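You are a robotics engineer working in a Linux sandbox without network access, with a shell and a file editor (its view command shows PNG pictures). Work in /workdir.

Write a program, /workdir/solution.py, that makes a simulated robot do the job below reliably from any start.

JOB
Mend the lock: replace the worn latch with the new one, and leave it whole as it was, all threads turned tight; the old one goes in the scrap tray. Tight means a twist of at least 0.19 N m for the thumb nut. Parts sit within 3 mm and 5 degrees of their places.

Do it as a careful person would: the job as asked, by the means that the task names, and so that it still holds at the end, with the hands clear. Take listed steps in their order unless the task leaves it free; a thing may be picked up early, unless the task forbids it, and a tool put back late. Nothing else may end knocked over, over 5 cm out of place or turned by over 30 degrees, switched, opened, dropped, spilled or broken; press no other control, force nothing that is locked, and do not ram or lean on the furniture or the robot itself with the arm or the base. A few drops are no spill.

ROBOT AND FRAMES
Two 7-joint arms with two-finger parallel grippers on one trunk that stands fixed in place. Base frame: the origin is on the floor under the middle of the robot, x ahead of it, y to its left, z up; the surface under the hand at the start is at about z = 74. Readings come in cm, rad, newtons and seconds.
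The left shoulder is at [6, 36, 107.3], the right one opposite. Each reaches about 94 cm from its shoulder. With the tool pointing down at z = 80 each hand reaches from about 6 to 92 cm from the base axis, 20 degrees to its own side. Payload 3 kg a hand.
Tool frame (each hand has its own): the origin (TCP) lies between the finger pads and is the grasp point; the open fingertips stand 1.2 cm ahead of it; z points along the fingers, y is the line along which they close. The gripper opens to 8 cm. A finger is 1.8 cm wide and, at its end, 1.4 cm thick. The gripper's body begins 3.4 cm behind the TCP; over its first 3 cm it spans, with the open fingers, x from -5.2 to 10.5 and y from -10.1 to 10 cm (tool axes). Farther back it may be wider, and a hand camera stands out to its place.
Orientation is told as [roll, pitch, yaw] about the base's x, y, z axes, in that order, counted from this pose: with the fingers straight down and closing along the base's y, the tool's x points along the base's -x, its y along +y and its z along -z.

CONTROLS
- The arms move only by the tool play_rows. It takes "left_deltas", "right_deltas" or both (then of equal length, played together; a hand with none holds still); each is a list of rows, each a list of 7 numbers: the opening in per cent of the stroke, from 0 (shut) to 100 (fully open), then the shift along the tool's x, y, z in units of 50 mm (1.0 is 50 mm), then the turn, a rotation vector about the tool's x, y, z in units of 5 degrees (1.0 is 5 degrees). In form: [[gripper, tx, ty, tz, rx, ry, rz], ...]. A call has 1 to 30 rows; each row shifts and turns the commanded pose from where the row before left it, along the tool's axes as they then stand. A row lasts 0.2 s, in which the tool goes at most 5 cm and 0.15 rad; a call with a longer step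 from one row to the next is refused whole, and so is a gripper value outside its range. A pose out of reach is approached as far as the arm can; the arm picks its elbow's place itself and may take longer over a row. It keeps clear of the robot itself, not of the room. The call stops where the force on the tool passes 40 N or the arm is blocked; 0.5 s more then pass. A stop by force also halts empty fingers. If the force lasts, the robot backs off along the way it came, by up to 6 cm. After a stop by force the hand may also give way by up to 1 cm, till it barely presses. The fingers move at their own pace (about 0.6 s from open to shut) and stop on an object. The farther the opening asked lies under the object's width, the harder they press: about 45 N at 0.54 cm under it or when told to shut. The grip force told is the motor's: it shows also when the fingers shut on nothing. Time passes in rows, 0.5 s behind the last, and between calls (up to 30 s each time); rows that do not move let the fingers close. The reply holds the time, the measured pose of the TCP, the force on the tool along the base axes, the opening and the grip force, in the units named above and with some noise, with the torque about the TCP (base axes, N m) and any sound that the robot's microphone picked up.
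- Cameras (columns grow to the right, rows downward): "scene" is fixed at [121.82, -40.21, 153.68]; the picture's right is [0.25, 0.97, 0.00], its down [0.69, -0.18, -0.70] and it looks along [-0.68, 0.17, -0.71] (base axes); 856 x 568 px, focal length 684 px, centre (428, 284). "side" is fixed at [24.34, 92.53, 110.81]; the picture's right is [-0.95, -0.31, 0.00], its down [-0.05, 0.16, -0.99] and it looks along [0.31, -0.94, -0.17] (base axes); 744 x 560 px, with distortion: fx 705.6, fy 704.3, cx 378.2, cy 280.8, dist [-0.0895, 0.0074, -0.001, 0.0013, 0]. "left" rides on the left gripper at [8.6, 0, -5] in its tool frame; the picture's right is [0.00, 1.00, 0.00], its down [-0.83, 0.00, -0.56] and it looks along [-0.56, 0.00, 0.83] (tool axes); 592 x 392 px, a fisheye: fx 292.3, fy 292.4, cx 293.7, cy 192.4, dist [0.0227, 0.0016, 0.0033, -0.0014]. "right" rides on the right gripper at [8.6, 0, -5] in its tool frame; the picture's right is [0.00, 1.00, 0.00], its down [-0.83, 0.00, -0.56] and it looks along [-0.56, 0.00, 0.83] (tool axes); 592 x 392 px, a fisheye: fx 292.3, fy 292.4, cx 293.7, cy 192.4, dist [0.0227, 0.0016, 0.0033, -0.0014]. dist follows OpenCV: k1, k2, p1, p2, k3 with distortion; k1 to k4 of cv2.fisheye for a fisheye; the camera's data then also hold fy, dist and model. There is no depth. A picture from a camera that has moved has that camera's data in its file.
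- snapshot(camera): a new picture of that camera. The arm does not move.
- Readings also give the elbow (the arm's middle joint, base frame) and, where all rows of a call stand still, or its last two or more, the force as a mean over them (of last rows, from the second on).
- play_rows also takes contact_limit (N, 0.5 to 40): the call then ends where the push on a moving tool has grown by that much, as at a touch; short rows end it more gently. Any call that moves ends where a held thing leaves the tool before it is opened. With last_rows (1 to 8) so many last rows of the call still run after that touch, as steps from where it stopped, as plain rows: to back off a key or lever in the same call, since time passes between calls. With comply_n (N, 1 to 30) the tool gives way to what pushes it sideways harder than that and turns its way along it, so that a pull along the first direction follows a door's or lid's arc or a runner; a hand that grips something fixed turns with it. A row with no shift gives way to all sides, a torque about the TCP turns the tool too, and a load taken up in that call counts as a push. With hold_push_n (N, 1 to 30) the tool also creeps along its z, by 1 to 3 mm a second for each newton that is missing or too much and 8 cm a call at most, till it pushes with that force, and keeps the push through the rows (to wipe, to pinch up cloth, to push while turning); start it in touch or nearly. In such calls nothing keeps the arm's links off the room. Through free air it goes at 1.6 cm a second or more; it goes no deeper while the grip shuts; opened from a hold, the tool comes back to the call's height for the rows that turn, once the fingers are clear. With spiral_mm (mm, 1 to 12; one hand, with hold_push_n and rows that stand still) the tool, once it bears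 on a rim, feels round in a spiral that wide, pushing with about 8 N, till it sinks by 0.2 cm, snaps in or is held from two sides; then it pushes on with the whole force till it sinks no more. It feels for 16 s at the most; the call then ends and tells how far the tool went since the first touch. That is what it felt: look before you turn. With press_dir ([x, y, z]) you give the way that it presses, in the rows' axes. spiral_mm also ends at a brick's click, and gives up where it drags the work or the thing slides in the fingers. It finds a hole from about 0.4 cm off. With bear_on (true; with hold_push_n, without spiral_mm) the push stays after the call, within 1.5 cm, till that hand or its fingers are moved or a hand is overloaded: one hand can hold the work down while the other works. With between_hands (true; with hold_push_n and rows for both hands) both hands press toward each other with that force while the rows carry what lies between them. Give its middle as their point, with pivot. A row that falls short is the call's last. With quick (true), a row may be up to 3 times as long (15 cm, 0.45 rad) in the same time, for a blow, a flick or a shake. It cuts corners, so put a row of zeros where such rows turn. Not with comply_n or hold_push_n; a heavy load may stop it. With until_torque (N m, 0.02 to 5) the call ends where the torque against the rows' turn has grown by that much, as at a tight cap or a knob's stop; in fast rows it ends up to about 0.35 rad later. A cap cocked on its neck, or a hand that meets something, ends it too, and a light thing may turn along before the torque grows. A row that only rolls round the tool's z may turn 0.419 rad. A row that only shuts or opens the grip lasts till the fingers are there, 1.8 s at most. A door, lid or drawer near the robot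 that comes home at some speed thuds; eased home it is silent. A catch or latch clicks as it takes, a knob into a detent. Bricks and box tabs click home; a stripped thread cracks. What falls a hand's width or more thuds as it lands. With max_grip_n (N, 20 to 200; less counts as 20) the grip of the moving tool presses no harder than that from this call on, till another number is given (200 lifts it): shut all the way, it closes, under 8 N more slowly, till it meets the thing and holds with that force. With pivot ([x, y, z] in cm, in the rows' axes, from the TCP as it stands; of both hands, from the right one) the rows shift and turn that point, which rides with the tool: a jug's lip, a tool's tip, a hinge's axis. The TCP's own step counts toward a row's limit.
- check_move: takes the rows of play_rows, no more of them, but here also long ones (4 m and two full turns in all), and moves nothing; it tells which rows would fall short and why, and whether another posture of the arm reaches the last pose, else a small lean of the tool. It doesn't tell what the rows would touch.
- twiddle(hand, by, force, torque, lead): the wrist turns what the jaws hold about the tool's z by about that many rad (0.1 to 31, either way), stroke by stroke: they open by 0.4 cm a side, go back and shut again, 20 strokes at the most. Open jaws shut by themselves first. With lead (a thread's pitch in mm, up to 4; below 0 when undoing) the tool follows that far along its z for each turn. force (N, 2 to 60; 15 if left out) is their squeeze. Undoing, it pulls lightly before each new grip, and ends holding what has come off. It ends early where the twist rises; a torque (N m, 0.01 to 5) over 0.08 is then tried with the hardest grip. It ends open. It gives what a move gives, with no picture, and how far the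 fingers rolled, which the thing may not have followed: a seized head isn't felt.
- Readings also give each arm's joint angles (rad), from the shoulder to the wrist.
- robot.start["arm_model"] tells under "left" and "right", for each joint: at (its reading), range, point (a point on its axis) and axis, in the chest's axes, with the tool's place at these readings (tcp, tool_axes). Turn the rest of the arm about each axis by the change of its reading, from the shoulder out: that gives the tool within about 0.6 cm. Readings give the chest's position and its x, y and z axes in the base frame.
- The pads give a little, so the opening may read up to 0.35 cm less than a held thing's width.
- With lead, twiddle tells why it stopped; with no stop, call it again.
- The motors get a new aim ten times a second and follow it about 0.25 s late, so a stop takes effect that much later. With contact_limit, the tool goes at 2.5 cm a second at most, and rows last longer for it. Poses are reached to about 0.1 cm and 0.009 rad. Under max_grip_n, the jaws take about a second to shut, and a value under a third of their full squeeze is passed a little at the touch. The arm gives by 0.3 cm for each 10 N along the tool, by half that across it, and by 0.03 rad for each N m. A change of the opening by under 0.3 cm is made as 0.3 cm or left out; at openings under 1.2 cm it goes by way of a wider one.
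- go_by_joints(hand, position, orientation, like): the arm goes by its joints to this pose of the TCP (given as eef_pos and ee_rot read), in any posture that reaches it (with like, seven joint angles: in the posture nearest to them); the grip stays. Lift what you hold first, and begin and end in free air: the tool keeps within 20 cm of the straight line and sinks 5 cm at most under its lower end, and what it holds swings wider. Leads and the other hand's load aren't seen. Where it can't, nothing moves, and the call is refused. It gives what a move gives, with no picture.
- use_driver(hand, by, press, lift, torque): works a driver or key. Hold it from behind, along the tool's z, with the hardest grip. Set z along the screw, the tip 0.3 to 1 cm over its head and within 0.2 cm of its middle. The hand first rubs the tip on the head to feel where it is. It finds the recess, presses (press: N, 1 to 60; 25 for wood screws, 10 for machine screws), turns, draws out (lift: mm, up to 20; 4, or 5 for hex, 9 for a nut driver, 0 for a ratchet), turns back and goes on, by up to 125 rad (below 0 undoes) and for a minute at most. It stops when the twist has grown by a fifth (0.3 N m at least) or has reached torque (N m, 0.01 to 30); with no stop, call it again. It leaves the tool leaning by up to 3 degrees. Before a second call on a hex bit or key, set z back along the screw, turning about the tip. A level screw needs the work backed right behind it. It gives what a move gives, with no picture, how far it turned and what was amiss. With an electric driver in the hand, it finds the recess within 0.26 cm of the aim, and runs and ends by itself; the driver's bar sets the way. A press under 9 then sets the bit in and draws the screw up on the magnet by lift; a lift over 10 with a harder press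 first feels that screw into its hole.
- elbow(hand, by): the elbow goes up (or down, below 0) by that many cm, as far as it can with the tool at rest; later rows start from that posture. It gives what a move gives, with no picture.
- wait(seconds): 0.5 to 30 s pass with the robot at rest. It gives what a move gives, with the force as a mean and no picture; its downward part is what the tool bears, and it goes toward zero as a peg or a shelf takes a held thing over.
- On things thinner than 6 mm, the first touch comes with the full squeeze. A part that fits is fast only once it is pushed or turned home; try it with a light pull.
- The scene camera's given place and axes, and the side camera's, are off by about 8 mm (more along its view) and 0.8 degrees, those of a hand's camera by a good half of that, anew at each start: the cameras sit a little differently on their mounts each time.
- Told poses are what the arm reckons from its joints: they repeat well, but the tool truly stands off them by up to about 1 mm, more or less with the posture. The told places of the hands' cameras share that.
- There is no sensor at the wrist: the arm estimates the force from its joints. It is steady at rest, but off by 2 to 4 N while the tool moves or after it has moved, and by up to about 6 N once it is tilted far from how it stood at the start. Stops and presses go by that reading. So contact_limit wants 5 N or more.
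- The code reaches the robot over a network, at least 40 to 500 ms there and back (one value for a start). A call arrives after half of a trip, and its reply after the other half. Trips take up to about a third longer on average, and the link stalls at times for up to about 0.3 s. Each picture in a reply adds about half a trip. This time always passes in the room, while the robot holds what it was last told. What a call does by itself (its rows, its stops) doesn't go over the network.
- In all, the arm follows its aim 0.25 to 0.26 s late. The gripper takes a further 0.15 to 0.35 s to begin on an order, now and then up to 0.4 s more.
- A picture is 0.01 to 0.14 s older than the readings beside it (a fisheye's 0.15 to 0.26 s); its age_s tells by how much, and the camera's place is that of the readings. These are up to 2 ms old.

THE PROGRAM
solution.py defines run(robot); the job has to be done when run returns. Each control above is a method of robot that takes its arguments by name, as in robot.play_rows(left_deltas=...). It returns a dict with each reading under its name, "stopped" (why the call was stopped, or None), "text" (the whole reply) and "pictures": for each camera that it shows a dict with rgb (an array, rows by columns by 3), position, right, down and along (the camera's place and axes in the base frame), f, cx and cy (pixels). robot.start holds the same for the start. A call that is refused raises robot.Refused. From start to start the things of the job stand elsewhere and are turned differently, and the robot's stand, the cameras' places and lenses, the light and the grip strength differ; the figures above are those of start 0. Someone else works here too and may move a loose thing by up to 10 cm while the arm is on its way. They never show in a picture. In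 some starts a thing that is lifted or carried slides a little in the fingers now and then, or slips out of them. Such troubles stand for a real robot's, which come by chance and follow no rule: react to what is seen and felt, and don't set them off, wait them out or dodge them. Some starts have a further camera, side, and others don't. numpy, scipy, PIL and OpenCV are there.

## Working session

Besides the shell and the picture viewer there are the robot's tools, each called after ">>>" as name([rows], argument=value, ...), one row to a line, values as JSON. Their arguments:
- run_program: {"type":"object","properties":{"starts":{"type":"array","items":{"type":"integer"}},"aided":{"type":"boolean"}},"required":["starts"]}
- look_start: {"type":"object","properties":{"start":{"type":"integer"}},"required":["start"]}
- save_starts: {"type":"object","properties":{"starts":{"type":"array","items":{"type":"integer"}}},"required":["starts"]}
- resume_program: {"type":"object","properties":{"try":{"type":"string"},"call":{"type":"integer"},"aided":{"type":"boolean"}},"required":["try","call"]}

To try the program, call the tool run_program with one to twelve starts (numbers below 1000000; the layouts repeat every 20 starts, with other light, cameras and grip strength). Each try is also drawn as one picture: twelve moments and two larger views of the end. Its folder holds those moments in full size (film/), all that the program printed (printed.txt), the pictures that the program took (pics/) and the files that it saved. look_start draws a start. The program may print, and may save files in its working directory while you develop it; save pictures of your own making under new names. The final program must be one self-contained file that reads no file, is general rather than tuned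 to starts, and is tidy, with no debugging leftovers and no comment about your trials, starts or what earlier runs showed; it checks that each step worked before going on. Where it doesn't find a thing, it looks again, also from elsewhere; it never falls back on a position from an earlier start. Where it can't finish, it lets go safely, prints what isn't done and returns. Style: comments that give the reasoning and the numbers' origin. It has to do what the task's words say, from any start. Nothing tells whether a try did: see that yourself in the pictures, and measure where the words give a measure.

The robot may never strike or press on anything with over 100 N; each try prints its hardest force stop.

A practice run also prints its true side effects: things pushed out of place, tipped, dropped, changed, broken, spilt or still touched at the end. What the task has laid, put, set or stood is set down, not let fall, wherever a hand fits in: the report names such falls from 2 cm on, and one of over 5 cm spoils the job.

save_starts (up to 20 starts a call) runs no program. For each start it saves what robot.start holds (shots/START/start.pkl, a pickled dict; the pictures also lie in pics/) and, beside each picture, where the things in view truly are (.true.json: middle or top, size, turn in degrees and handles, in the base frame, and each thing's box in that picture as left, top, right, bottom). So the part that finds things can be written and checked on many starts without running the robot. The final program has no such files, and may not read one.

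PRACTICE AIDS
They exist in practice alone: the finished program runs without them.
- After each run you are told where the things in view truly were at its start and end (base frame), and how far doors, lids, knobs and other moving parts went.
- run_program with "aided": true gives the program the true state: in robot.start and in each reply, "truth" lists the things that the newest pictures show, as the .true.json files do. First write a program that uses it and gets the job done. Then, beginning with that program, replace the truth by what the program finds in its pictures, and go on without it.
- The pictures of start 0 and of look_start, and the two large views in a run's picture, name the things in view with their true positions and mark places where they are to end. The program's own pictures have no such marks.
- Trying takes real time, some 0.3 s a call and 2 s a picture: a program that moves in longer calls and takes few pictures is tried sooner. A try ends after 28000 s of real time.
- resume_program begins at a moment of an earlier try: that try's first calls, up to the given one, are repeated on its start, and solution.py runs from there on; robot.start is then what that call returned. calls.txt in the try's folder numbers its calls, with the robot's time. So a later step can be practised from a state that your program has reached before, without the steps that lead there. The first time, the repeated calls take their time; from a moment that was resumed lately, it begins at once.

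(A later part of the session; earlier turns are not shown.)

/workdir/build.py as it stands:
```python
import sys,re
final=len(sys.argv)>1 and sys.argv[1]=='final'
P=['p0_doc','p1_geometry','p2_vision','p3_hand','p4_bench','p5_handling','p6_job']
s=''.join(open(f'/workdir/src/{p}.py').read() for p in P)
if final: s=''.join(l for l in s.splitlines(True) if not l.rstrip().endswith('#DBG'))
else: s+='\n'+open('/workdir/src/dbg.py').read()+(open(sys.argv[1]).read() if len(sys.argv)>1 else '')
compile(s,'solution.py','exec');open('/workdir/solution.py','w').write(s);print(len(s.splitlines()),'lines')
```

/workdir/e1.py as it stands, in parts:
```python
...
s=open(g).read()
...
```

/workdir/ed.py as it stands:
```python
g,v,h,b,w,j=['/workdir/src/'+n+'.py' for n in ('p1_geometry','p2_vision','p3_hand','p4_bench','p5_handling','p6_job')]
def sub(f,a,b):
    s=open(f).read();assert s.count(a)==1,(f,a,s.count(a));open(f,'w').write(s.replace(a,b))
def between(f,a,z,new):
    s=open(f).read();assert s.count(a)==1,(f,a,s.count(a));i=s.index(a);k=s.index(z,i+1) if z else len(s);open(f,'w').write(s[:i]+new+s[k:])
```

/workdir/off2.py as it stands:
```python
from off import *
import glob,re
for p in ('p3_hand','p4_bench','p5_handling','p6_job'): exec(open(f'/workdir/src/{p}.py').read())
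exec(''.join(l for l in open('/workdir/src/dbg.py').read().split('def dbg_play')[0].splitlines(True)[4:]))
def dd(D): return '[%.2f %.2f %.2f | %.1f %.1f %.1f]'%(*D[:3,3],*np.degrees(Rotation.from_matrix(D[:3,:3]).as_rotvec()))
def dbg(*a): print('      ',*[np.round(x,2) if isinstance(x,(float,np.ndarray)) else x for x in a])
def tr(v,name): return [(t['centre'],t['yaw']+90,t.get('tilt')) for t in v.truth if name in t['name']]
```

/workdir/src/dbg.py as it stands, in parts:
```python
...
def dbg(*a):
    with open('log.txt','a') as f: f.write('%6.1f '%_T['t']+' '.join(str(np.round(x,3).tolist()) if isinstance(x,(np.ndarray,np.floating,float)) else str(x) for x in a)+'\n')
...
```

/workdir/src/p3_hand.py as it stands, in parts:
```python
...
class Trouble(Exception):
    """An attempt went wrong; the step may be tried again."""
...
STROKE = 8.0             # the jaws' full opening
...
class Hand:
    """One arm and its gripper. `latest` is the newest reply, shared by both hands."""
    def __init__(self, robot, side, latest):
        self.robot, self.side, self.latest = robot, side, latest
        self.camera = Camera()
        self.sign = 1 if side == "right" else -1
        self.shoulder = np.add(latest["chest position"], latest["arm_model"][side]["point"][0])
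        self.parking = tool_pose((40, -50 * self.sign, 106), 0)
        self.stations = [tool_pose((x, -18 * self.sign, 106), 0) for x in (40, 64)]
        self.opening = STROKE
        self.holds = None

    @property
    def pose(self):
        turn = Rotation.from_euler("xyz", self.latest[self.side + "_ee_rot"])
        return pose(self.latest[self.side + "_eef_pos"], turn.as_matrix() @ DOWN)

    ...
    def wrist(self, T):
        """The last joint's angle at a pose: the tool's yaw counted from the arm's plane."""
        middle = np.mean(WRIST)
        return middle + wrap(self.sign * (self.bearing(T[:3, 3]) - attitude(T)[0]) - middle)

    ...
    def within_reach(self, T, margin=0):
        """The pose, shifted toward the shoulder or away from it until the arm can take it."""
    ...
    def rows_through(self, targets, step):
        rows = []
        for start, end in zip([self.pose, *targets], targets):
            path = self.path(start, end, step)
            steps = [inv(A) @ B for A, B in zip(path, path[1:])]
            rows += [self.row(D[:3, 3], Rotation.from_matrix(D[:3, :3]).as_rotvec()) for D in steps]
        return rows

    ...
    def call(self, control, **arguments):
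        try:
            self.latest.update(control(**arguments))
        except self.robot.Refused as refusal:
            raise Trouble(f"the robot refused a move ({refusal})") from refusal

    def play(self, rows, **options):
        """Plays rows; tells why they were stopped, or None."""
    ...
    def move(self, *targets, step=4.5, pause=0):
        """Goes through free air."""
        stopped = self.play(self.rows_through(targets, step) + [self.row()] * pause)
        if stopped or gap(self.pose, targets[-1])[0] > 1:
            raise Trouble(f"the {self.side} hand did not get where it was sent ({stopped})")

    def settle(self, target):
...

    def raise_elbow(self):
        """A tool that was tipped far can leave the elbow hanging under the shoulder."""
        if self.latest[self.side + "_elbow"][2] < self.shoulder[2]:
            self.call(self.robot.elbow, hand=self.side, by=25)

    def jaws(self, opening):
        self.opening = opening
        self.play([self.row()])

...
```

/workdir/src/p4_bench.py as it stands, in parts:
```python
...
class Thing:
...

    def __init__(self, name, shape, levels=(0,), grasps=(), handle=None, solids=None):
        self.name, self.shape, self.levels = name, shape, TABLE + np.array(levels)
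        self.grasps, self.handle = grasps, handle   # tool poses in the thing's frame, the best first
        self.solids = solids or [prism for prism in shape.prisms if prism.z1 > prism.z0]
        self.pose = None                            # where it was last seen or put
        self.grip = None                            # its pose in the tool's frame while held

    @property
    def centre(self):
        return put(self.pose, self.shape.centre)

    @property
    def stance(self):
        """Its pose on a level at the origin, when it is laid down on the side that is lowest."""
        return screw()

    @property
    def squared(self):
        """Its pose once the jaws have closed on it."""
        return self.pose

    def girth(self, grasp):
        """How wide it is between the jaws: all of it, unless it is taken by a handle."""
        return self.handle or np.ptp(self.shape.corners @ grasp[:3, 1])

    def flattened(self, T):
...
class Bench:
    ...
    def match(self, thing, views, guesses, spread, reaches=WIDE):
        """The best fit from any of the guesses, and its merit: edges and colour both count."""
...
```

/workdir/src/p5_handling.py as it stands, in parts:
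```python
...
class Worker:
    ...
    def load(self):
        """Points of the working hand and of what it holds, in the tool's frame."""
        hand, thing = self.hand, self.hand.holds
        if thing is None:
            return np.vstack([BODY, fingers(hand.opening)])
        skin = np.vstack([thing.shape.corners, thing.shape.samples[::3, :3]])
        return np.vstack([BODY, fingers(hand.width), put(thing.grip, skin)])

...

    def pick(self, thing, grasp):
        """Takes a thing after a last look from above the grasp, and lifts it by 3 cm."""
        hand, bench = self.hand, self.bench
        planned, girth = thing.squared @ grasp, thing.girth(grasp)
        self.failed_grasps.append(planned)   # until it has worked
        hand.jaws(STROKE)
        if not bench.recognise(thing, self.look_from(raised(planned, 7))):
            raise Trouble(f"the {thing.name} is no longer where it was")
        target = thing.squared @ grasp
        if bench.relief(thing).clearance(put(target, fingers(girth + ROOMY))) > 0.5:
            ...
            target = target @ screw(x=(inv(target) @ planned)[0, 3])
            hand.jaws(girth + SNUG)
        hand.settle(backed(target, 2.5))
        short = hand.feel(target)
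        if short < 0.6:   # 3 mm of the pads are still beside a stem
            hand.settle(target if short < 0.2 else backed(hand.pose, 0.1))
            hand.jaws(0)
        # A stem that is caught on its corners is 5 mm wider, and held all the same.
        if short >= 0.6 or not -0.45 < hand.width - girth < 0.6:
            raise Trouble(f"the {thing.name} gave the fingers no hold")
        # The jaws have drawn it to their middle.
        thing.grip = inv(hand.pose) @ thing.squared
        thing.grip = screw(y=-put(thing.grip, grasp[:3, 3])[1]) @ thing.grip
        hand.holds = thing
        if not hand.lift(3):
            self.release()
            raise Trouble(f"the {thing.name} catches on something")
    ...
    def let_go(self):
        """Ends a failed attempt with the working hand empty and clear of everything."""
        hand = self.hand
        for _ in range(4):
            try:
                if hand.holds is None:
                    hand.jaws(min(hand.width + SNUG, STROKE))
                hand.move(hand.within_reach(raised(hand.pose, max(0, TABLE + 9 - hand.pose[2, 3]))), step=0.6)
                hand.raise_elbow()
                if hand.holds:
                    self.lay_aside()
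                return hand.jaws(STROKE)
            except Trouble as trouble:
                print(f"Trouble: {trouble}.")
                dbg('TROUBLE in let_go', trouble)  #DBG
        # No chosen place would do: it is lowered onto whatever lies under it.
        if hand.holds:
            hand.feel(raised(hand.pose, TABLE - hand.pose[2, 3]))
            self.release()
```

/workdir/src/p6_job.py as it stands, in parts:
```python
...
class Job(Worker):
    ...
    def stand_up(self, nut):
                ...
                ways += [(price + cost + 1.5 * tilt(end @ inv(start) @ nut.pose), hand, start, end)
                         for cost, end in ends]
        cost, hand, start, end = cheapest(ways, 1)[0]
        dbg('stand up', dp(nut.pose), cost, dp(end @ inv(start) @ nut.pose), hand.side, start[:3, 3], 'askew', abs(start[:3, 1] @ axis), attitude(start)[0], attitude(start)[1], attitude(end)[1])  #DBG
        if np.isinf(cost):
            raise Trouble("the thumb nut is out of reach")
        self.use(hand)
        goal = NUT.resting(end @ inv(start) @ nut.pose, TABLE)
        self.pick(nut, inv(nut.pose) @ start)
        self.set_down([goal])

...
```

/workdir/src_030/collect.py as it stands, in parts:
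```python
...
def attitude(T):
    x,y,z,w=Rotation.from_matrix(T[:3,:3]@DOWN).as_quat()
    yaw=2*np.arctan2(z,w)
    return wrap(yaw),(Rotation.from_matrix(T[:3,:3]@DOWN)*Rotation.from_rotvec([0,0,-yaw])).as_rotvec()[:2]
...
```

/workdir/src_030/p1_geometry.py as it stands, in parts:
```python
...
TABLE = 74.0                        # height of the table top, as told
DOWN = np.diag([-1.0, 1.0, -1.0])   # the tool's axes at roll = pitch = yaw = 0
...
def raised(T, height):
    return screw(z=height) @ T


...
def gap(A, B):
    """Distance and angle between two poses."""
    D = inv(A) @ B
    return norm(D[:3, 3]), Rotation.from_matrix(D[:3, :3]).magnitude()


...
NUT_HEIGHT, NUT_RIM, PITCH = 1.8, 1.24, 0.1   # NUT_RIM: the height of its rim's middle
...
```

View /workdir/v/a.png

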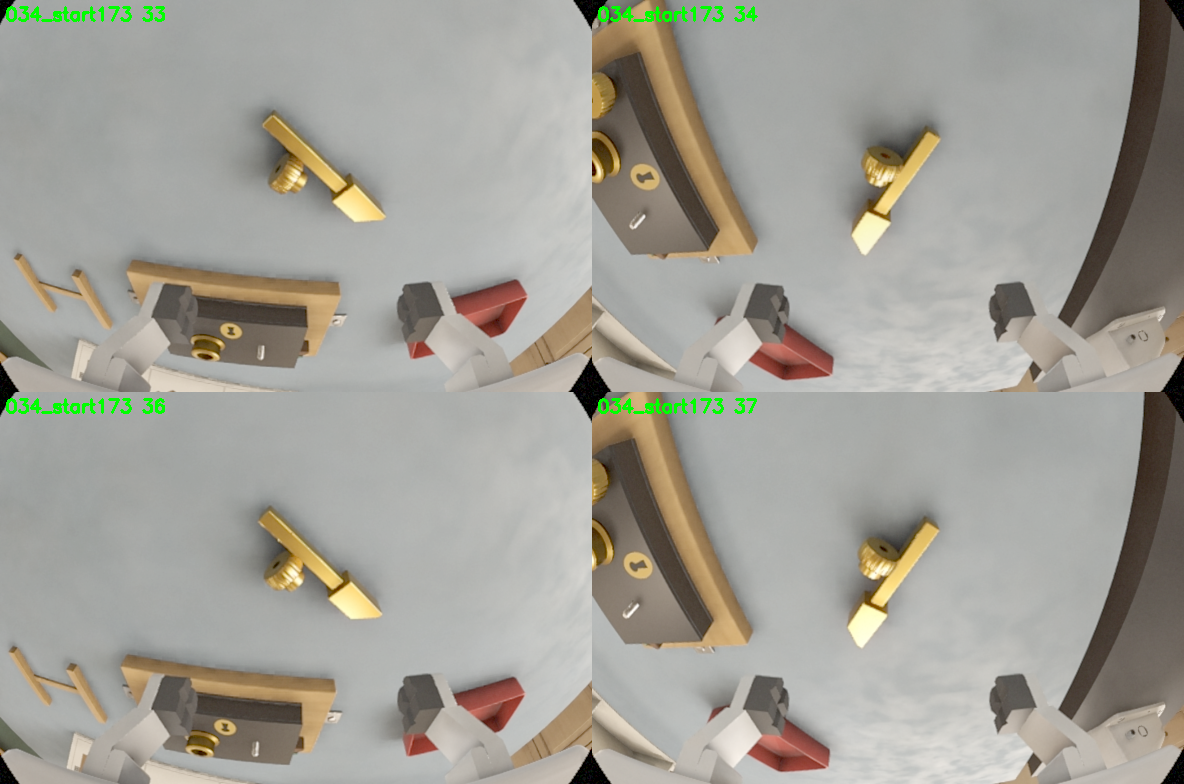

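```bash
cd /workdir && python3 - <<'E'
from ed import *
between(h,'    def raise_elbow','    def jaws',
'''    def unwind(self):
        """A tool that was tipped far can leave the wrist flipped or the elbow hanging, so that
        rows fall short. By its joints the arm gets back to the posture in which it began. It
        may sink 5 cm on the way, so it first rises as far as it still can."""
        self.play(self.rows_through([raised(self.pose, max(0, TABLE + 26 - self.pose[2, 3]))], 2))
        self.call(self.robot.go_by_joints, hand=self.side, position=self.stations[0][:3, 3].tolist(),
                  orientation=[0, 0, 0], like=self.first_joints)
        dbg('UNWOUND', self.side, self.latest[self.side + "_eef_pos"], self.latest[self.side + "_joint angles"], self.latest["stopped"])  #DBG
        self.fell_short = False

''')
sub(h,'''        self.opening = STROKE
        self.holds = None
''','''        self.first_joints = list(latest[side + "_joint angles"])
        self.opening = STROKE
        self.holds = None
        self.fell_short = False
''')
sub(h,'''        if stopped or gap(self.pose, targets[-1])[0] > 1:
            raise Trouble(f"the {self.side} hand did not get where it was sent ({stopped})")
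''','''        if stopped:
            raise Trouble(f"the {self.side} hand was stopped on its way ({stopped})")
        if gap(self.pose, targets[-1])[0] > 1:
            self.fell_short = True
            raise Trouble(f"the {self.side} hand did not get where it was sent")
''')
sub(w,'''                hand.move(hand.within_reach(raised(hand.pose, max(0, TABLE + 9 - hand.pose[2, 3]))), step=0.6)
                hand.raise_elbow()
''','''                clear = hand.within_reach(raised(hand.pose, max(0, TABLE + 9 - hand.pose[2, 3])))
                hand.play(hand.rows_through([clear], 0.6))
                if hand.fell_short:
                    hand.unwind()
''')
sub(w,'''    def pick(self, thing, grasp):
        """Takes a thing after a last look from above the grasp, and lifts it by 3 cm."""''',
'''    def pick(self, thing, grasp, narrowest=None):
        """Takes a thing after a last look from above the grasp, and lifts it by 3 cm.
        `narrowest` is for one that may turn another side to the jaws as they shut."""''')
sub(w,"not -0.45 < hand.width - girth < 0.6:","not (narrowest or girth) - 0.45 < hand.width < girth + 0.6:")
sub(j,"self.pick(nut, inv(nut.pose) @ start)","self.pick(nut, inv(nut.pose) @ start, NUT_HEIGHT)")
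E
cat > x_unw.py <<'E'

def run(robot):
    S=_pk.load(open(sorted(__import__('glob').glob('/workdir/shots/*/start.pkl'))[0],'rb'))
    L={**S,**robot.start};H=Hand(robot,'left',L);H.first_joints=list(S['left_joint angles'])
    print(L['left_eef_pos'],L['left_joint angles'],H.first_joints)
    H.unwind();print(L['text'])
    H.move(H.parking);print(L['left_eef_pos'],L['left_joint angles'])
E
python3 build.py x_unw.py; grep -n '45[0-9]\.' runs/034_start173/calls.txt | head; grep -h 'did not get' runs/03[34]*/log.txt | wc -l; ls shots | head -3
```

```text
1808 lines
233:233 451.7 s play_rows
234:234 456.3 s play_rows
235:235 457.1 s play_rows
236:236 458.0 s play_rows
237:237 458.9 s play_rows
238:238 459.8 s play_rows
92
0
1
10
```

```bash
cd /workdir && python3 - <<'E'
from ed import *
sub(w,'''                clear = hand.within_reach(raised(hand.pose, max(0, TABLE + 9 - hand.pose[2, 3])))
                hand.play(hand.rows_through([clear], 0.6))
                if hand.fell_short:
                    hand.unwind()
''','''                if hand.is_twisted:
                    hand.unwind()
                hand.move(hand.within_reach(raised(hand.pose, max(0, TABLE + 9 - hand.pose[2, 3]))), step=0.6)
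''')
between(h,'    def unwind','        self.call(self.robot.go_by',
'''    @property
    def is_twisted(self):
        """A tool that was tipped far can leave the elbow hanging, or the wrist so flipped
        that rows fall short."""
        return self.fell_short or self.latest[self.side + "_elbow"][2] < self.shoulder[2]

    def unwind(self):
        """Brings the arm back to its first posture by its joints. The tool may sink by 5 cm
        on the way, so it first rises as far as it still can."""
        self.play(self.rows_through([raised(self.pose, max(0, TABLE + 26 - self.pose[2, 3]))], 1))
''')
E
python3 build.py x_unw.py
```

```text
1812 lines
```

>>> resume_program(try="034_start173", call=236)

```text
start 173: the program ran to its end; ended at 467 s after 3 calls; force stops 0; side effects: none; picture: runs/035_start173/film.png
truly, at the start (base frame, cm): new latch middle [39.7, -4.3, 74.8], turned -129.0 degrees; lock cover middle [59.0, -11.0, 79.0], turned -90.0 degrees; thumb nut middle [58.6, -7.6, 79.2], turned -90.0 degrees; thumb nut middle [55.2, -17.0, 79.2], turned -90.0 degrees; worn latch middle [61.2, -7.8, 77.0], turned -90.0 degrees; lock scrap top [58.5, 17.9, 74.4], turned 109.0 degrees; cover rest middle [62.0, -35.5, 74.6], turned -90.0 degrees; scrap tray middle [58.5, 17.9, 75.5], turned 109.0 degrees; leaflet middle [91.9, -22.3, 87.3], turned -103.0 degrees
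truly, at the end (base frame, cm): new latch middle [40.0, -4.0, 74.8], turned -129.0 degrees; lock cover middle [59.0, -11.0, 79.0], turned -90.0 degrees; thumb nut middle [40.1, -6.7, 75.3], turned -39.0 degrees; thumb nut middle [55.2, -17.0, 79.2], turned -90.0 degrees; worn latch middle [61.2, -7.8, 77.0], turned -90.0 degrees; lock scrap top [58.5, 17.9, 74.4], turned 109.0 degrees; oat flaker middle [56.0, -87.3, 101.8], turned 0.0 degrees; cover rest middle [62.0, -35.5, 74.6], turned -90.0 degrees
[41.49, 28.33, 96.9] [-2.429, 0.079, 2.492, 2.41, -2.876, -0.571, 1.473] [0.555, -0.272, 0.152, 2.335, 0.047, 1.077, 0.681]
time_s: 464.3
left_eef_pos: [40.01, 18.0, 106.0]
left_ee_rot: [0.004, -0.002, 0.002]
left_force: [1.3, -0.6, -0.6]
left_ft_torque: [0.06, 0.06, -0.19]
left_grip_width: 7.99
left_gripper_force: 0.0
left_joint angles: [0.361, -0.494, 0.12, 2.592, 0.061, 1.04, 0.44]
left_elbow: [-1.61, 37.79, 138.99]
right_eef_pos: [40.01, -50.06, 105.87]
right_ee_rot: [0.005, 0.003, 0.0]
right_force: [-0.3, 0.3, 0.1]
right_ft_torque: [-0.04, 0.04, 0.11]
right_grip_width: 7.99
right_gripper_force: 0.1
right_joint angles: [-0.543, -0.548, 0.141, 2.635, 0.089, 1.058, -0.466]
right_elbow: [-1.51, -30.1, 138.51]
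chest position: [0.03, 0.01, 107.29]
chest axes: [[1.0, 0.0, 0.0], [0.0, 1.0, 0.0], [0.0, 0.0, 1.0]]
[39.94, 49.97, 105.85] [0.014, -0.588, -0.386, 2.635, -0.227, 1.075, -0.206]
```

```bash
cd /workdir && cat > t21.py <<'E'
from off2 import *
S=pickle.load(open('shots/0/start.pkl','rb'))
H={s[0]:Hand(None,s,S) for s in ('left','right')}
def scan(files):
    out=[]
    for f in files:
        last=None
        for l in open(f):
            m=re.match(r'\s*(\S+)\s+#\d+ ([lr]) \d+ .*?\[(.*?)\] \[(.*?)\] F .* el (\S+) j (\S+) (\S+)',l)
            if m:
                T=pose(eval(m[3]),Rotation.from_euler('xyz',eval(m[4])).as_matrix()@DOWN)
                last=(round(abs(float(m[7])-H[m[2]].wrist(T)),2),float(m[5]),round(norm(attitude(T)[1]),2),float(m[6]),f[5:-8],m[1],m[2])
                if ' w 7.9' in l or ' w 8.0' in l: out.append(last)
    return out
for name,fs in (('plain',glob.glob('runs/025*/log.txt')+glob.glob('runs/030*/log.txt')),('nut',glob.glob('runs/034*/log.txt'))):
    o=scan(fs);a=np.array([x[:4] for x in o]);print(name,len(o),'mismatch',np.percentile(a[:,0],[50,90,99,100]),'elbow',np.percentile(a[:,1],[0,.3,1,5,50]))
    print(sorted(o,reverse=True)[:6]);print(sorted(o,key=lambda x:x[1])[:6])
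    up=[x for x in o if x[2]<.1];print(' upright',sorted(up,reverse=True)[:60:6])
E
python3 t21.py | sed 's/np.float64//g'; grep -c 'did not get' runs/02[2-9]*/log.txt runs/03[0-4]*/log.txt | grep -v ':0'
```

```text
plain 1551 mismatch [0.22  0.45  0.655 0.79 ] elbow [111.7   114.253 115.8   118.605 133.1  ]
[((0.79), 131.9, (0.0), 1.859, '030_start139', '975.3', 'r'), ((0.79), 130.6, (0.0), 1.637, '030_start139', '966.6', 'r'), ((0.76), 131.0, (0.0), 1.95, '025_start104', '1077.7', 'r'), ((0.75), 130.29, (0.01), 1.728, '025_start104', '1069.2', 'r'), ((0.75), 122.21, (0.0), 1.822, '030_start134', '905.4', 'r'), ((0.74), 122.19, (0.0), 1.946, '030_start134', '913.9', 'r')]
[((0.03), 111.7, (0.33), 0.042, '030_start140', '498.1', 'r'), ((0.15), 112.11, (0.0), 0.482, '030_start134', '542.0', 'l'), ((0.39), 112.4, (0.0), 1.002, '030_start130', '551.1', 'r'), ((0.45), 112.8, (0.0), 1.082, '030_start132', '582.4', 'r'), ((0.46), 113.59, (0.0), 1.061, '030_start131', '584.6', 'r'), ((0.29), 114.61, (0.0), 0.644, '025_start109', '450.5', 'r')]
 upright [((0.79), 131.9, (0.0), 1.859, '030_start139', '975.3', 'r'), ((0.69), 125.59, (0.0), 1.904, '030_start134', '911.3', 'r'), ((0.66), 127.8, (0.0), 1.059, '030_start141', '357.2', 'r'), ((0.65), 125.41, (0.01), 2.281, '025_start104', '773.3', 'r'), ((0.62), 126.39, (0.0), 0.874, '030_start138', '487.2', 'l'), ((0.61), 121.6, (0.0), 2.079, '030_start134', '1099.3', 'r'), ((0.59), 133.91, (0.0), 2.152, '030_start139', '793.8', 'r'), ((0.58), 132.4, (0.0), 2.19, '025_start104', '906.1', 'r'), ((0.57), 126.8, (0.01), 2.159, '030_start139', '773.9', 'r'), ((0.56), 120.68, (0.0), 2.34, '025_start104', '743.1', 'r')]
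nut 1334 mismatch [0.52  0.937 2.78  2.78 ] elbow [ 99.7   109.1   110.573 115.496 131.54 ]
[((2.78), 139.51, (0.34), 2.621, '034_start173', '527.8', 'l'), ((2.78), 139.51, (0.34), 2.621, '034_start173', '526.9', 'l'), ((2.78), 139.51, (0.34), 2.621, '034_start173', '526.0', 'l'), ((2.78), 139.51, (0.34), 2.621, '034_start173', '525.1', 'l'), ((2.78), 139.51, (0.33), 2.588, '034_start173', '499.6', 'l'), ((2.78), 139.51, (0.33), 2.588, '034_start173', '498.7', 'l')]
[((0.91), 99.7, (0.77), 1.995, '034_start179', '1258.9', 'r'), ((0.92), 101.11, (0.77), 2.014, '034_start179', '1271.7', 'r'), ((1.15), 108.41, (0.42), 1.332, '034_start179', '741.3', 'r'), ((0.6), 109.09, (0.42), 1.292, '034_start174', '715.9', 'r'), ((1.14), 109.1, (0.42), 1.342, '034_start176', '888.3', 'l'), ((1.09), 109.5, (0.42), 1.346, '034_start176', '1067.4', 'l')]
 upright [((0.94), 117.32, (0.0), 1.702, '034_start179', '1410.2', 'r'), ((0.91), 115.42, (0.01), 1.381, '034_start174', '1192.0', 'r'), ((0.9), 119.21, (0.0), 1.567, '034_start179', '1397.9', 'r'), ((0.9), 114.11, (0.0), 1.525, '034_start179', '782.2', 'r'), ((0.9), 112.81, (0.0), 1.529, '034_start179', '793.3', 'r'), ((0.89), 117.39, (0.0), 1.504, '034_start176', '451.4', 'r'), ((0.89), 116.58, (0.01), 2.105, '034_start176', '894.6', 'l'), ((0.88), 117.31, (0.01), 1.457, '034_start174', '1214.3', 'r'), ((0.88), 117.2, (0.01), 1.456, '034_start174', '1208.3', 'r'), ((0.88), 116.71, (0.01), 2.107, '034_start176', '1026.1', 'l')]
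runs/022_start43/log.txt:16
runs/027_start114/log.txt:2
runs/027_start115/log.txt:1
runs/029_start119/log.txt:1
runs/029_start124/log.txt:2
runs/033_start161/log.txt:1
runs/033_start163/log.txt:6
runs/033_start172/log.txt:4
runs/033_start173/log.txt:14
runs/033_start174/log.txt:1
runs/034_start173/log.txt:22
runs/034_start174/log.txt:19
runs/034_start176/log.txt:17
runs/034_start179/log.txt:8
```

```bash
cd /workdir && for s in 174 176 179; do echo == $s; grep -n 'did not get' runs/034_start$s/log.txt | head -9 | while IFS=: read n rest; do head -$n runs/034_start$s/log.txt | grep -E 'stand up|plan |DROP|RECOV' | tail -1 | cut -c1-28 | tr '\n' ' '; sed -n "$((n-1))p" runs/034_start$s/log.txt | sed -E 's/F \[[^]]*\] tz \S+//' | cut -c1-130; done; done
```

```text
== 174
1125.2 stand up (44.10 7.60  1191.1   #641 r 9  [49.87, -33.75, 81.8] [-0.002, -0.005, -0.127]  w 7.97 0.1 el 115.41 j 1.384 1.084 STOP stopped in row 4 (right
1125.2 stand up (44.10 7.60  1194.3   #643 r 3  [50.24, -32.38, 82.28] [0.0, -0.004, -0.124]  w 7.97 0.0 el 115.7 j 1.393 1.101 STOP stopped in row 3 (right ha
1125.2 stand up (44.10 7.60  1199.0   #647 r 8  [49.93, -32.85, 84.46] [0.002, -0.007, -0.302]  w 7.97 0.0 el 117.08 j 1.449 1.26 STOP stopped in row 4 (right 
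1125.2 stand up (44.10 7.60  1203.2   #651 r 6  [49.97, -32.75, 84.62] [0.005, -0.005, -0.323]  w 7.97 0.0 el 117.2 j 1.452 1.279 STOP stopped in row 3 (right 
1125.2 stand up (44.10 7.60  1207.3   #655 r 6  [49.88, -32.59, 84.74] [0.009, -0.004, -0.342]  w 7.97 0.1 el 117.2 j 1.456 1.3 STOP stopped in row 3 (right ha
1125.2 stand up (44.10 7.60  1211.5   #659 r 6  [49.86, -32.44, 84.85] [0.012, 0.0, -0.363]  w 7.97 0.1 el 117.31 j 1.457 1.319 STOP stopped in row 3 (right ha
1125.2 stand up (44.10 7.60  1215.6   #663 r 6  [49.82, -32.32, 84.92] [0.016, 0.002, -0.372]  w 7.97 0.1 el 117.31 j 1.459 1.328 STOP stopped in row 3 (right 
1125.2 stand up (44.10 7.60  1220.5   #667 r 6  [50.11, -31.06, 84.7] [0.017, 0.005, -0.386]  w 7.97 0.1 el 117.29 j 1.449 1.367 STOP stopped in row 3 (right h
1125.2 stand up (44.10 7.60  1225.6   #671 r 6  [50.23, -31.15, 85.4] [0.011, 0.005, -0.469]  w 7.97 0.1 el 118.11 j 1.464 1.443 STOP stopped in row 4 (right h
== 176
 724.3 stand up (45.36 -2.64  746.3   #398 r 17  [42.62, 4.02, 78.53] [-0.381, -0.051, 2.187]  w 2.52 38.5 el 129.89 j 2.848 -0.286  
 724.3 stand up (45.36 -2.64  747.3   #399 r 8  [42.66, 3.82, 79.05] [-0.384, -0.051, 2.187]  w 2.52 39.0 el 130.5 j 2.859 -0.461  
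 724.3 stand up (45.36 -2.64  748.4   #400 r 7  [42.73, 3.7, 79.5] [-0.384, -0.051, 2.187]  w 2.52 39.0 el 130.82 j 2.876 -0.466  
 724.3 stand up (45.36 -2.64  749.4   #401 r 6  [42.73, 3.58, 80.05] [-0.391, -0.042, 2.182]  w 2.52 39.0 el 131.19 j 2.845 -0.457  
 724.3 stand up (45.36 -2.64  750.5   #402 r 5  [42.75, 3.41, 80.57] [-0.391, -0.042, 2.182]  w 2.52 39.3 el 131.62 j 2.868 -0.466  
 724.3 stand up (45.36 -2.64  763.5   #408 r 19  [42.7, 3.24, 81.13] [-0.398, -0.042, 2.182]  w 8.01 0.1 el 132.01 j 2.847 -0.456  
 724.3 stand up (45.36 -2.64  765.3   #410 r 4  [42.67, 3.11, 81.66] [-0.399, -0.042, 2.182]  w 8.01 0.0 el 132.38 j 2.869 -0.464  
 724.3 stand up (45.36 -2.64  769.1   #414 r 19  [42.58, 2.92, 82.17] [-0.401, -0.044, 2.154]  w 8.01 0.1 el 132.81 j 2.847 -0.567  
 724.3 stand up (45.36 -2.64  773.0   #418 r 18  [42.66, 2.63, 82.76] [-0.4, -0.045, 2.128]  w 8.01 0.0 el 133.31 j 2.843 -0.728  
== 179
 589.2 stand up (50.38 -35.7  593.2   #339 r 8  [49.72, -36.7, 82.89] [-0.002, -0.396, 0.964]  w 7.94 0.1 el 119.9 j 1.236 -0.241 STOP stopped in row 7 (right 
 589.2 stand up (50.38 -35.7  596.7   #343 r 16  [49.69, -36.67, 83.04] [0.007, -0.391, 0.939]  w 7.94 0.1 el 120.09 j 1.241 -0.218 STOP stopped in row 3 (righ
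 606.5 stand up (50.40 -35.7  611.0   #352 r 8  [49.39, -37.1, 83.44] [0.016, -0.327, 0.913]  w 7.94 0.0 el 122.1 j 1.271 -0.192 STOP stopped in row 6 (right h
 836.0 stand up (52.97 1.20   841.6   #484 r 22  [43.75, -34.27, 99.96] [0.0, -0.007, 0.424]  w 8.0 0.1 el 117.1 j 1.95 0.485 STOP stopped in row 17 (right han
 851.7 stand up (52.98 1.18   857.8   #492 r 22  [44.78, -33.86, 99.91] [-0.004, 0.0, 0.414]  w 8.0 0.1 el 119.81 j 1.936 0.478 STOP stopped in row 17 (right h
 868.0 stand up (52.96 1.16   873.9   #500 r 22  [44.74, -32.95, 99.77] [0.003, -0.005, 0.435]  w 8.0 0.2 el 121.71 j 1.936 0.45 STOP stopped in row 17 (right 
 884.1 stand up (52.95 1.18   890.1   #508 r 22  [43.88, -34.27, 100.06] [0.0, -0.004, 0.427]  w 8.0 0.0 el 124.4 j 1.977 0.386 STOP stopped in row 17 (right h
 900.3 stand up (52.96 1.19   906.5   #516 r 22  [43.18, -37.09, 101.28] [-0.003, -0.002, 0.346]  w 8.0 0.0 el 127.09 j 2.054 0.335 STOP stopped in row 18 (rig
```

```bash
cd /workdir && grep -h 'STOP' runs/034_start17[49]/log.txt | grep -v contact_limit | sed 's/.*STOP stopped in row [0-9]*//' | sort | uniq -c; grep -h 'did not get' runs/034_start17[49]/log.txt | sed 's/.*(stopped in row [0-9]*//' | sort | uniq -c; awk '$1>=1160 && $1<=1192' runs/034_start174/log.txt | grep -v LOOK | cut -c1-150;  awk '$1>=830 && $1<=842' runs/034_start179/log.txt | grep -v LOOK | cut -c1-150; grep -n 'did not get' runs/02[2-9]*/log.txt | cut -c1-200 | awk -F: '!s[$1]++'
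```

```text
      1  (right hand): the arm was blocked (forearm on something outside); the commanded pose is now  the right forearm leant on something, up to 40 N hardest press of base, trunk or arm so far: 40 N stops so far: 5
      1  (right hand): the arm was blocked (forearm on something outside); the commanded pose is now  the right forearm leant on something, up to 43 N hardest press of base, trunk or arm so far: 40 N stops so far: 7
      1  (right hand): the arm was blocked (forearm on something outside); the commanded pose is now  the right forearm leant on something, up to 49 N hardest press of base, trunk or arm so far: 40 N stops so far: 6
      1  (right hand): the arm was blocked (forearm on something outside); the commanded pose is now  the right forearm leant on something, up to 52 N hardest press of base, trunk or arm so far: 52 N stops so far: 19
      1  (right hand): the arm was blocked (forearm on something outside); the commanded pose is now t the right forearm leant on something, up to 15 N hardest press of base, trunk or arm so far: 39 N stops so far: 3
      1  (right hand): the arm was blocked (forearm on something outside); the commanded pose is now t the right forearm leant on something, up to 25 N hardest press of base, trunk or arm so far: 39 N stops so far: 10
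      1  (right hand): the arm was blocked (forearm on something outside); the commanded pose is now t the right forearm leant on something, up to 29 N stops so far: 3
      1  (right hand): the arm was blocked (forearm on something outside); the commanded pose is now t the right forearm leant on something, up to 33 N hardest press of base, trunk or arm so far: 39 N stops so far: 16
      1  (right hand): the arm was blocked (forearm on something outside); the commanded pose is now t the right forearm leant on something, up to 34 N hardest press of base, trunk or arm so far: 39 N stops so far: 7
      1  (right hand): the arm was blocked (forearm on something outside); the commanded pose is now t the right forearm leant on something, up to 35 N hardest press of base, trunk or arm so far: 39 N stops so far: 5
      1  (right hand): the arm was blocked (forearm on something outside); the commanded pose is now t the right forearm leant on something, up to 35 N hardest press of base, trunk or arm so far: 39 N stops so far: 6
      1  (right hand): the arm was blocked (forearm on something outside); the commanded pose is now t the right forearm leant on something, up to 36 N hardest press of base, trunk or arm so far: 39 N stops so far: 9
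      1  (right hand): the arm was blocked (forearm on something outside); the commanded pose is now t the right forearm leant on something, up to 37 N hardest press of base, trunk or arm so far: 39 N stops so far: 8
      1  (right hand): the arm was blocked (forearm on something outside); the commanded pose is now t the right forearm leant on something, up to 42 N hardest press of base, trunk or arm so far: 39 N stops so far: 11
      1  (right hand): the arm was blocked (forearm on something outside); the commanded pose is now t the right forearm leant on something, up to 42 N hardest press of base, trunk or arm so far: 39 N stops so far: 2
      1  (right hand): the arm was blocked (forearm on something outside); the commanded pose is now t the right forearm leant on something, up to 48 N hardest press of base, trunk or arm so far: 39 N stops so far: 12
      1  (right hand): the arm was blocked (forearm on something outside); the commanded pose is now t the right forearm leant on something, up to 48 N hardest press of base, trunk or arm so far: 39 N stops so far: 13
      1  (right hand): the arm was blocked (forearm on something outside); the commanded pose is now t the right forearm leant on something, up to 62 N hardest press of base, trunk or arm so far: 39 N stops so far: 15
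      1  (right hand): the arm was blocked (forearm on something outside); the commanded pose is now t the right forearm leant on something, up to 63 N hardest press of base, trunk or arm so far: 39 N stops so far: 14
      1  (right hand): the arm was blocked (upper arm on something outside); the commanded pose is no the right upper arm leant on something, up to 44 N stops so far: 4
      1  (right hand): the arm was blocked; the commanded pose is now the measured one the right forearm leant on something, up to 15 N stops so far: 1
      1  (right hand): the arm was blocked; the commanded pose is now the measured one the right forearm leant on something, up to 22 N stops so far: 2
      1  (right hand): the arm was blocked; the commanded pose is now the measured one the right forearm leant on something, up to 29 N stops so far: 1
      1  (right hand): the arm was blocked; the commanded pose is now the measured one the right forearm leant on something, up to 38 N hardest press of base, trunk or arm so far: 39 N stops so far: 4
      1  (right hand): the arm was blocked; the commanded pose is now the measured one the right forearm leant on something, up to 41 N hardest press of base, trunk or arm so far: 49 N stops so far: 18
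      1  (right hand): the arm was blocked; the commanded pose is now the measured one the right forearm leant on something, up to 49 N hardest press of base, trunk or arm so far: 49 N stops so far: 17
      1  (right hand): the arm was blocked; the commanded pose is now the measured one the right forearm leant on something, up to 50 N hardest press of base, trunk or arm so far: 40 N stops so far: 8
     19  (right hand): the arm was blocked (forearm on something outside); the commanded pose is now the measured one)
      1  (right hand): the arm was blocked (upper arm on something outside); the commanded pose is now the measured one)
      7  (right hand): the arm was blocked; the commanded pose is now the measured one)
1161.4   #625 r 9  [46.96, -9.96, 78.07] [0.004, -0.002, 0.564] F [1.6, 0.7, -0.7] tz 0.08 w 1.97 40.5 el 110.6 j 1.312 0.881  
1161.4    grip thumb nut (46.70 -10.98 76.67 y156.2 t79.0) change [-0.00 0.00 0.93 | 0.0 0.5 0.0] support 0.21 0.38 
1161.4 TROUBLE in let_go the place for the thumb nut is taken
1164.6   #627 r 9  [46.95, -10.02, 82.95] [0.002, 0.003, 0.563] F [1.0, 0.5, -2.5] tz -0.11 w 1.97 41.0 el 112.8 j 1.422 0.866  
1167.0   #628 r 7  [53.0, -12.95, 78.1] [0.0, 0.0, 0.454] F [0.4, 0.8, -0.9] tz 0.08 w 1.97 41.3 el 110.6 j 1.309 0.843  
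1167.0    grip thumb nut (52.74 -13.90 76.51 y140.1 t68.8) change [0.01 -0.00 0.95 | 0.1 -13.7 0.0] support 0.19 0.42 
1167.0 TROUBLE in let_go the place for the thumb nut is taken
1170.1   #630 r 9  [53.03, -13.01, 82.95] [0.0, 0.0, 0.454] F [2.2, 2.0, -1.5] tz -0.05 w 1.97 41.1 el 112.81 j 1.407 0.829  
1172.8   #631 r 9  [49.9, -24.94, 78.09] [0.0, -0.002, 0.243] F [1.3, 2.1, -1.6] tz 0.05 w 1.97 41.1 el 112.2 j 1.3 0.915  
1172.8    grip thumb nut (49.33 -25.83 77.71 y138.1 t79.5) change [-0.02 0.01 -0.08 | 0.0 0.9 0.0] support 0.30 0.30 
1172.8 TROUBLE in let_go the place for the thumb nut is taken
1176.0   #633 r 9  [49.91, -25.02, 82.93] [0.0, -0.002, 0.243] F [2.3, 1.2, -0.3] tz -0.1 w 1.97 40.9 el 114.4 j 1.419 0.892  
1178.5   #634 r 8  [50.02, -33.99, 78.06] [0.002, 0.0, 0.045] F [1.2, 2.2, -1.3] tz 0.03 w 1.97 41.5 el 112.9 j 1.293 0.92  
1178.5    grip thumb nut (49.24 -34.77 76.32 y132.7 t88.8) change [-0.04 -0.01 1.46 | 0.2 13.2 -0.0] support 0.19 0.33 
1178.5 TROUBLE in let_go the place for the thumb nut is taken
1182.8   #636 r 21 {'contact_limit': 6} [50.02, -33.91, 75.8] [0.002, -0.002, 0.045] F [0.1, 0.5, 2.1] tz 0.08 w 1.97 40.9 el 112.09 j 1.234 0.932 STO
1184.2   #637 r 10 {'contact_limit': 6} [50.04, -33.9, 75.78] [0.004, -0.007, 0.045] F [0.5, -0.2, 2.2] tz 0.1 w 1.97 40.9 el 112.2 j 1.232 0.935 STOP
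1185.9   #638 r 1  [50.02, -33.9, 75.79] [0.002, 0.005, 0.045] F [0.1, 0.5, 0.8] tz 0.08 w 2.66 0.2 el 112.19 j 1.234 0.93  
1188.0   #639 r 7  [49.99, -33.89, 79.71] [0.002, 0.005, 0.045] F [1.2, 1.5, -0.1] tz -0.08 w 2.66 0.0 el 114.09 j 1.332 0.911  
1189.6   #640 r 1  [49.98, -33.89, 79.79] [0.002, 0.005, 0.045] F [1.9, 1.9, -0.4] tz -0.09 w 7.97 0.1 el 114.21 j 1.333 0.911  
1191.1   #641 r 9  [49.87, -33.75, 81.8] [-0.002, -0.005, -0.127] F [2.6, 1.3, 0.3] tz -0.01 w 7.97 0.1 el 115.41 j 1.384 1.084 STOP stopped in row 4 
1191.1 TROUBLE the right hand did not get where it was sent (stopped in row 4 (right hand): the arm was blocked; the commanded pose is now the measure
1192.0   #642 r 1  [49.85, -33.74, 81.72] [-0.004, -0.005, -0.125] F [2.6, 1.4, 0.2] tz -0.01 w 7.97 0.0 el 115.42 j 1.381 1.082  the right forearm le
 832.4   #480 r 14  [52.17, 1.74, 86.12] [0.0, 0.004, 0.077] F [1.5, 0.2, 0.9] tz -0.04 w 8.0 0.0 el 114.3 j 1.412 1.34  stops so far: 3
 836.0   #482 r 14  [52.58, 1.29, 86.12] [-0.004, -0.002, 1.384] F [1.7, 0.3, -0.3] tz -0.19 w 8.0 0.0 el 112.81 j 1.445 0.031  stops so far: 3
 836.0    expected thumb nut (52.97 1.20 74.57 y7.4 t51.6) 0.887
 836.0    flat (52.54 2.00 74.00 y-16.9 t0.0) 0.555
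 836.0 stand up (52.97 1.20 74.57 y7.4 t51.6) 1.779 (41.00 -0.93 74.28 y-29.4 t7.5) left [52.494, 2.044, 75.667] askew 0.0 -1.059 [0.0, 0.0] [0.769, 0
 841.6   #484 r 22  [43.75, -34.27, 99.96] [0.0, -0.007, 0.424] F [1.5, -0.1, 0.6] tz -0.07 w 8.0 0.1 el 117.1 j 1.95 0.485 STOP stopped in row 17 (ri
 841.6 TROUBLE the right hand did not get where it was sent (stopped in row 17 (right hand): the arm was blocked (upper arm on something outside); the
runs/022_start43/log.txt:540: 817.7 TROUBLE the right hand did not get where it was sent (None)
runs/027_start114/log.txt:687:1169.1 TROUBLE the right hand did not get where it was sent (stopped in row 3 (right hand): the force on the tool passed its limit at 40 N (the readings are from after th
runs/027_start115/log.txt:1412:2289.9 TROUBLE the right hand did not get where it was sent (stopped in row 3 (right hand): the force on the tool passed its limit at 40 N (the readings are from after t
runs/029_start119/log.txt:724:1093.2 TROUBLE the right hand did not get where it was sent (stopped in row 3 (right hand): the force on the tool passed its limit at 40 N (the readings are from after th
runs/029_start124/log.txt:1684:3147.4 TROUBLE the left hand did not get where it was sent (None)
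```

```bash
cd /workdir && grep -l 'leant' runs/*/log.txt; grep -c leant $(grep -l 'leant' runs/*/log.txt); ls runs/034_start174 | grep -v look; ls runs/034_start174/film; python3 - <<'E'
import json,glob
for s in (14,19):
    for f in glob.glob(f'shots/{s}/pics/*scene*.true.json'):
        for t in json.load(open(f)): print(s,{k:v for k,v in t.items() if k in ('name','centre','size')}) if isinstance(t,dict) else print(t)
E
```

```text
runs/018_start18/log.txt
runs/022_start43/log.txt
runs/033_start161/log.txt
runs/033_start163/log.txt
runs/034_start174/log.txt
runs/034_start179/log.txt
runs/018_start18/log.txt:1
runs/022_start43/log.txt:1
runs/033_start161/log.txt:1
runs/033_start163/log.txt:2
runs/034_start174/log.txt:37
runs/034_start179/log.txt:12
calls.txt
chart.png
film
film.png
log.txt
pics
printed.txt
solution.py
00_0s.png
01_75s.png
02_109s.png
03_174s.png
04_276s.png
05_386s.png
06_614s.png
07_799s.png
08_987s.png
09_1217s.png
10_1424s.png
11_1722s.png
time_s
things
time_s
things
```

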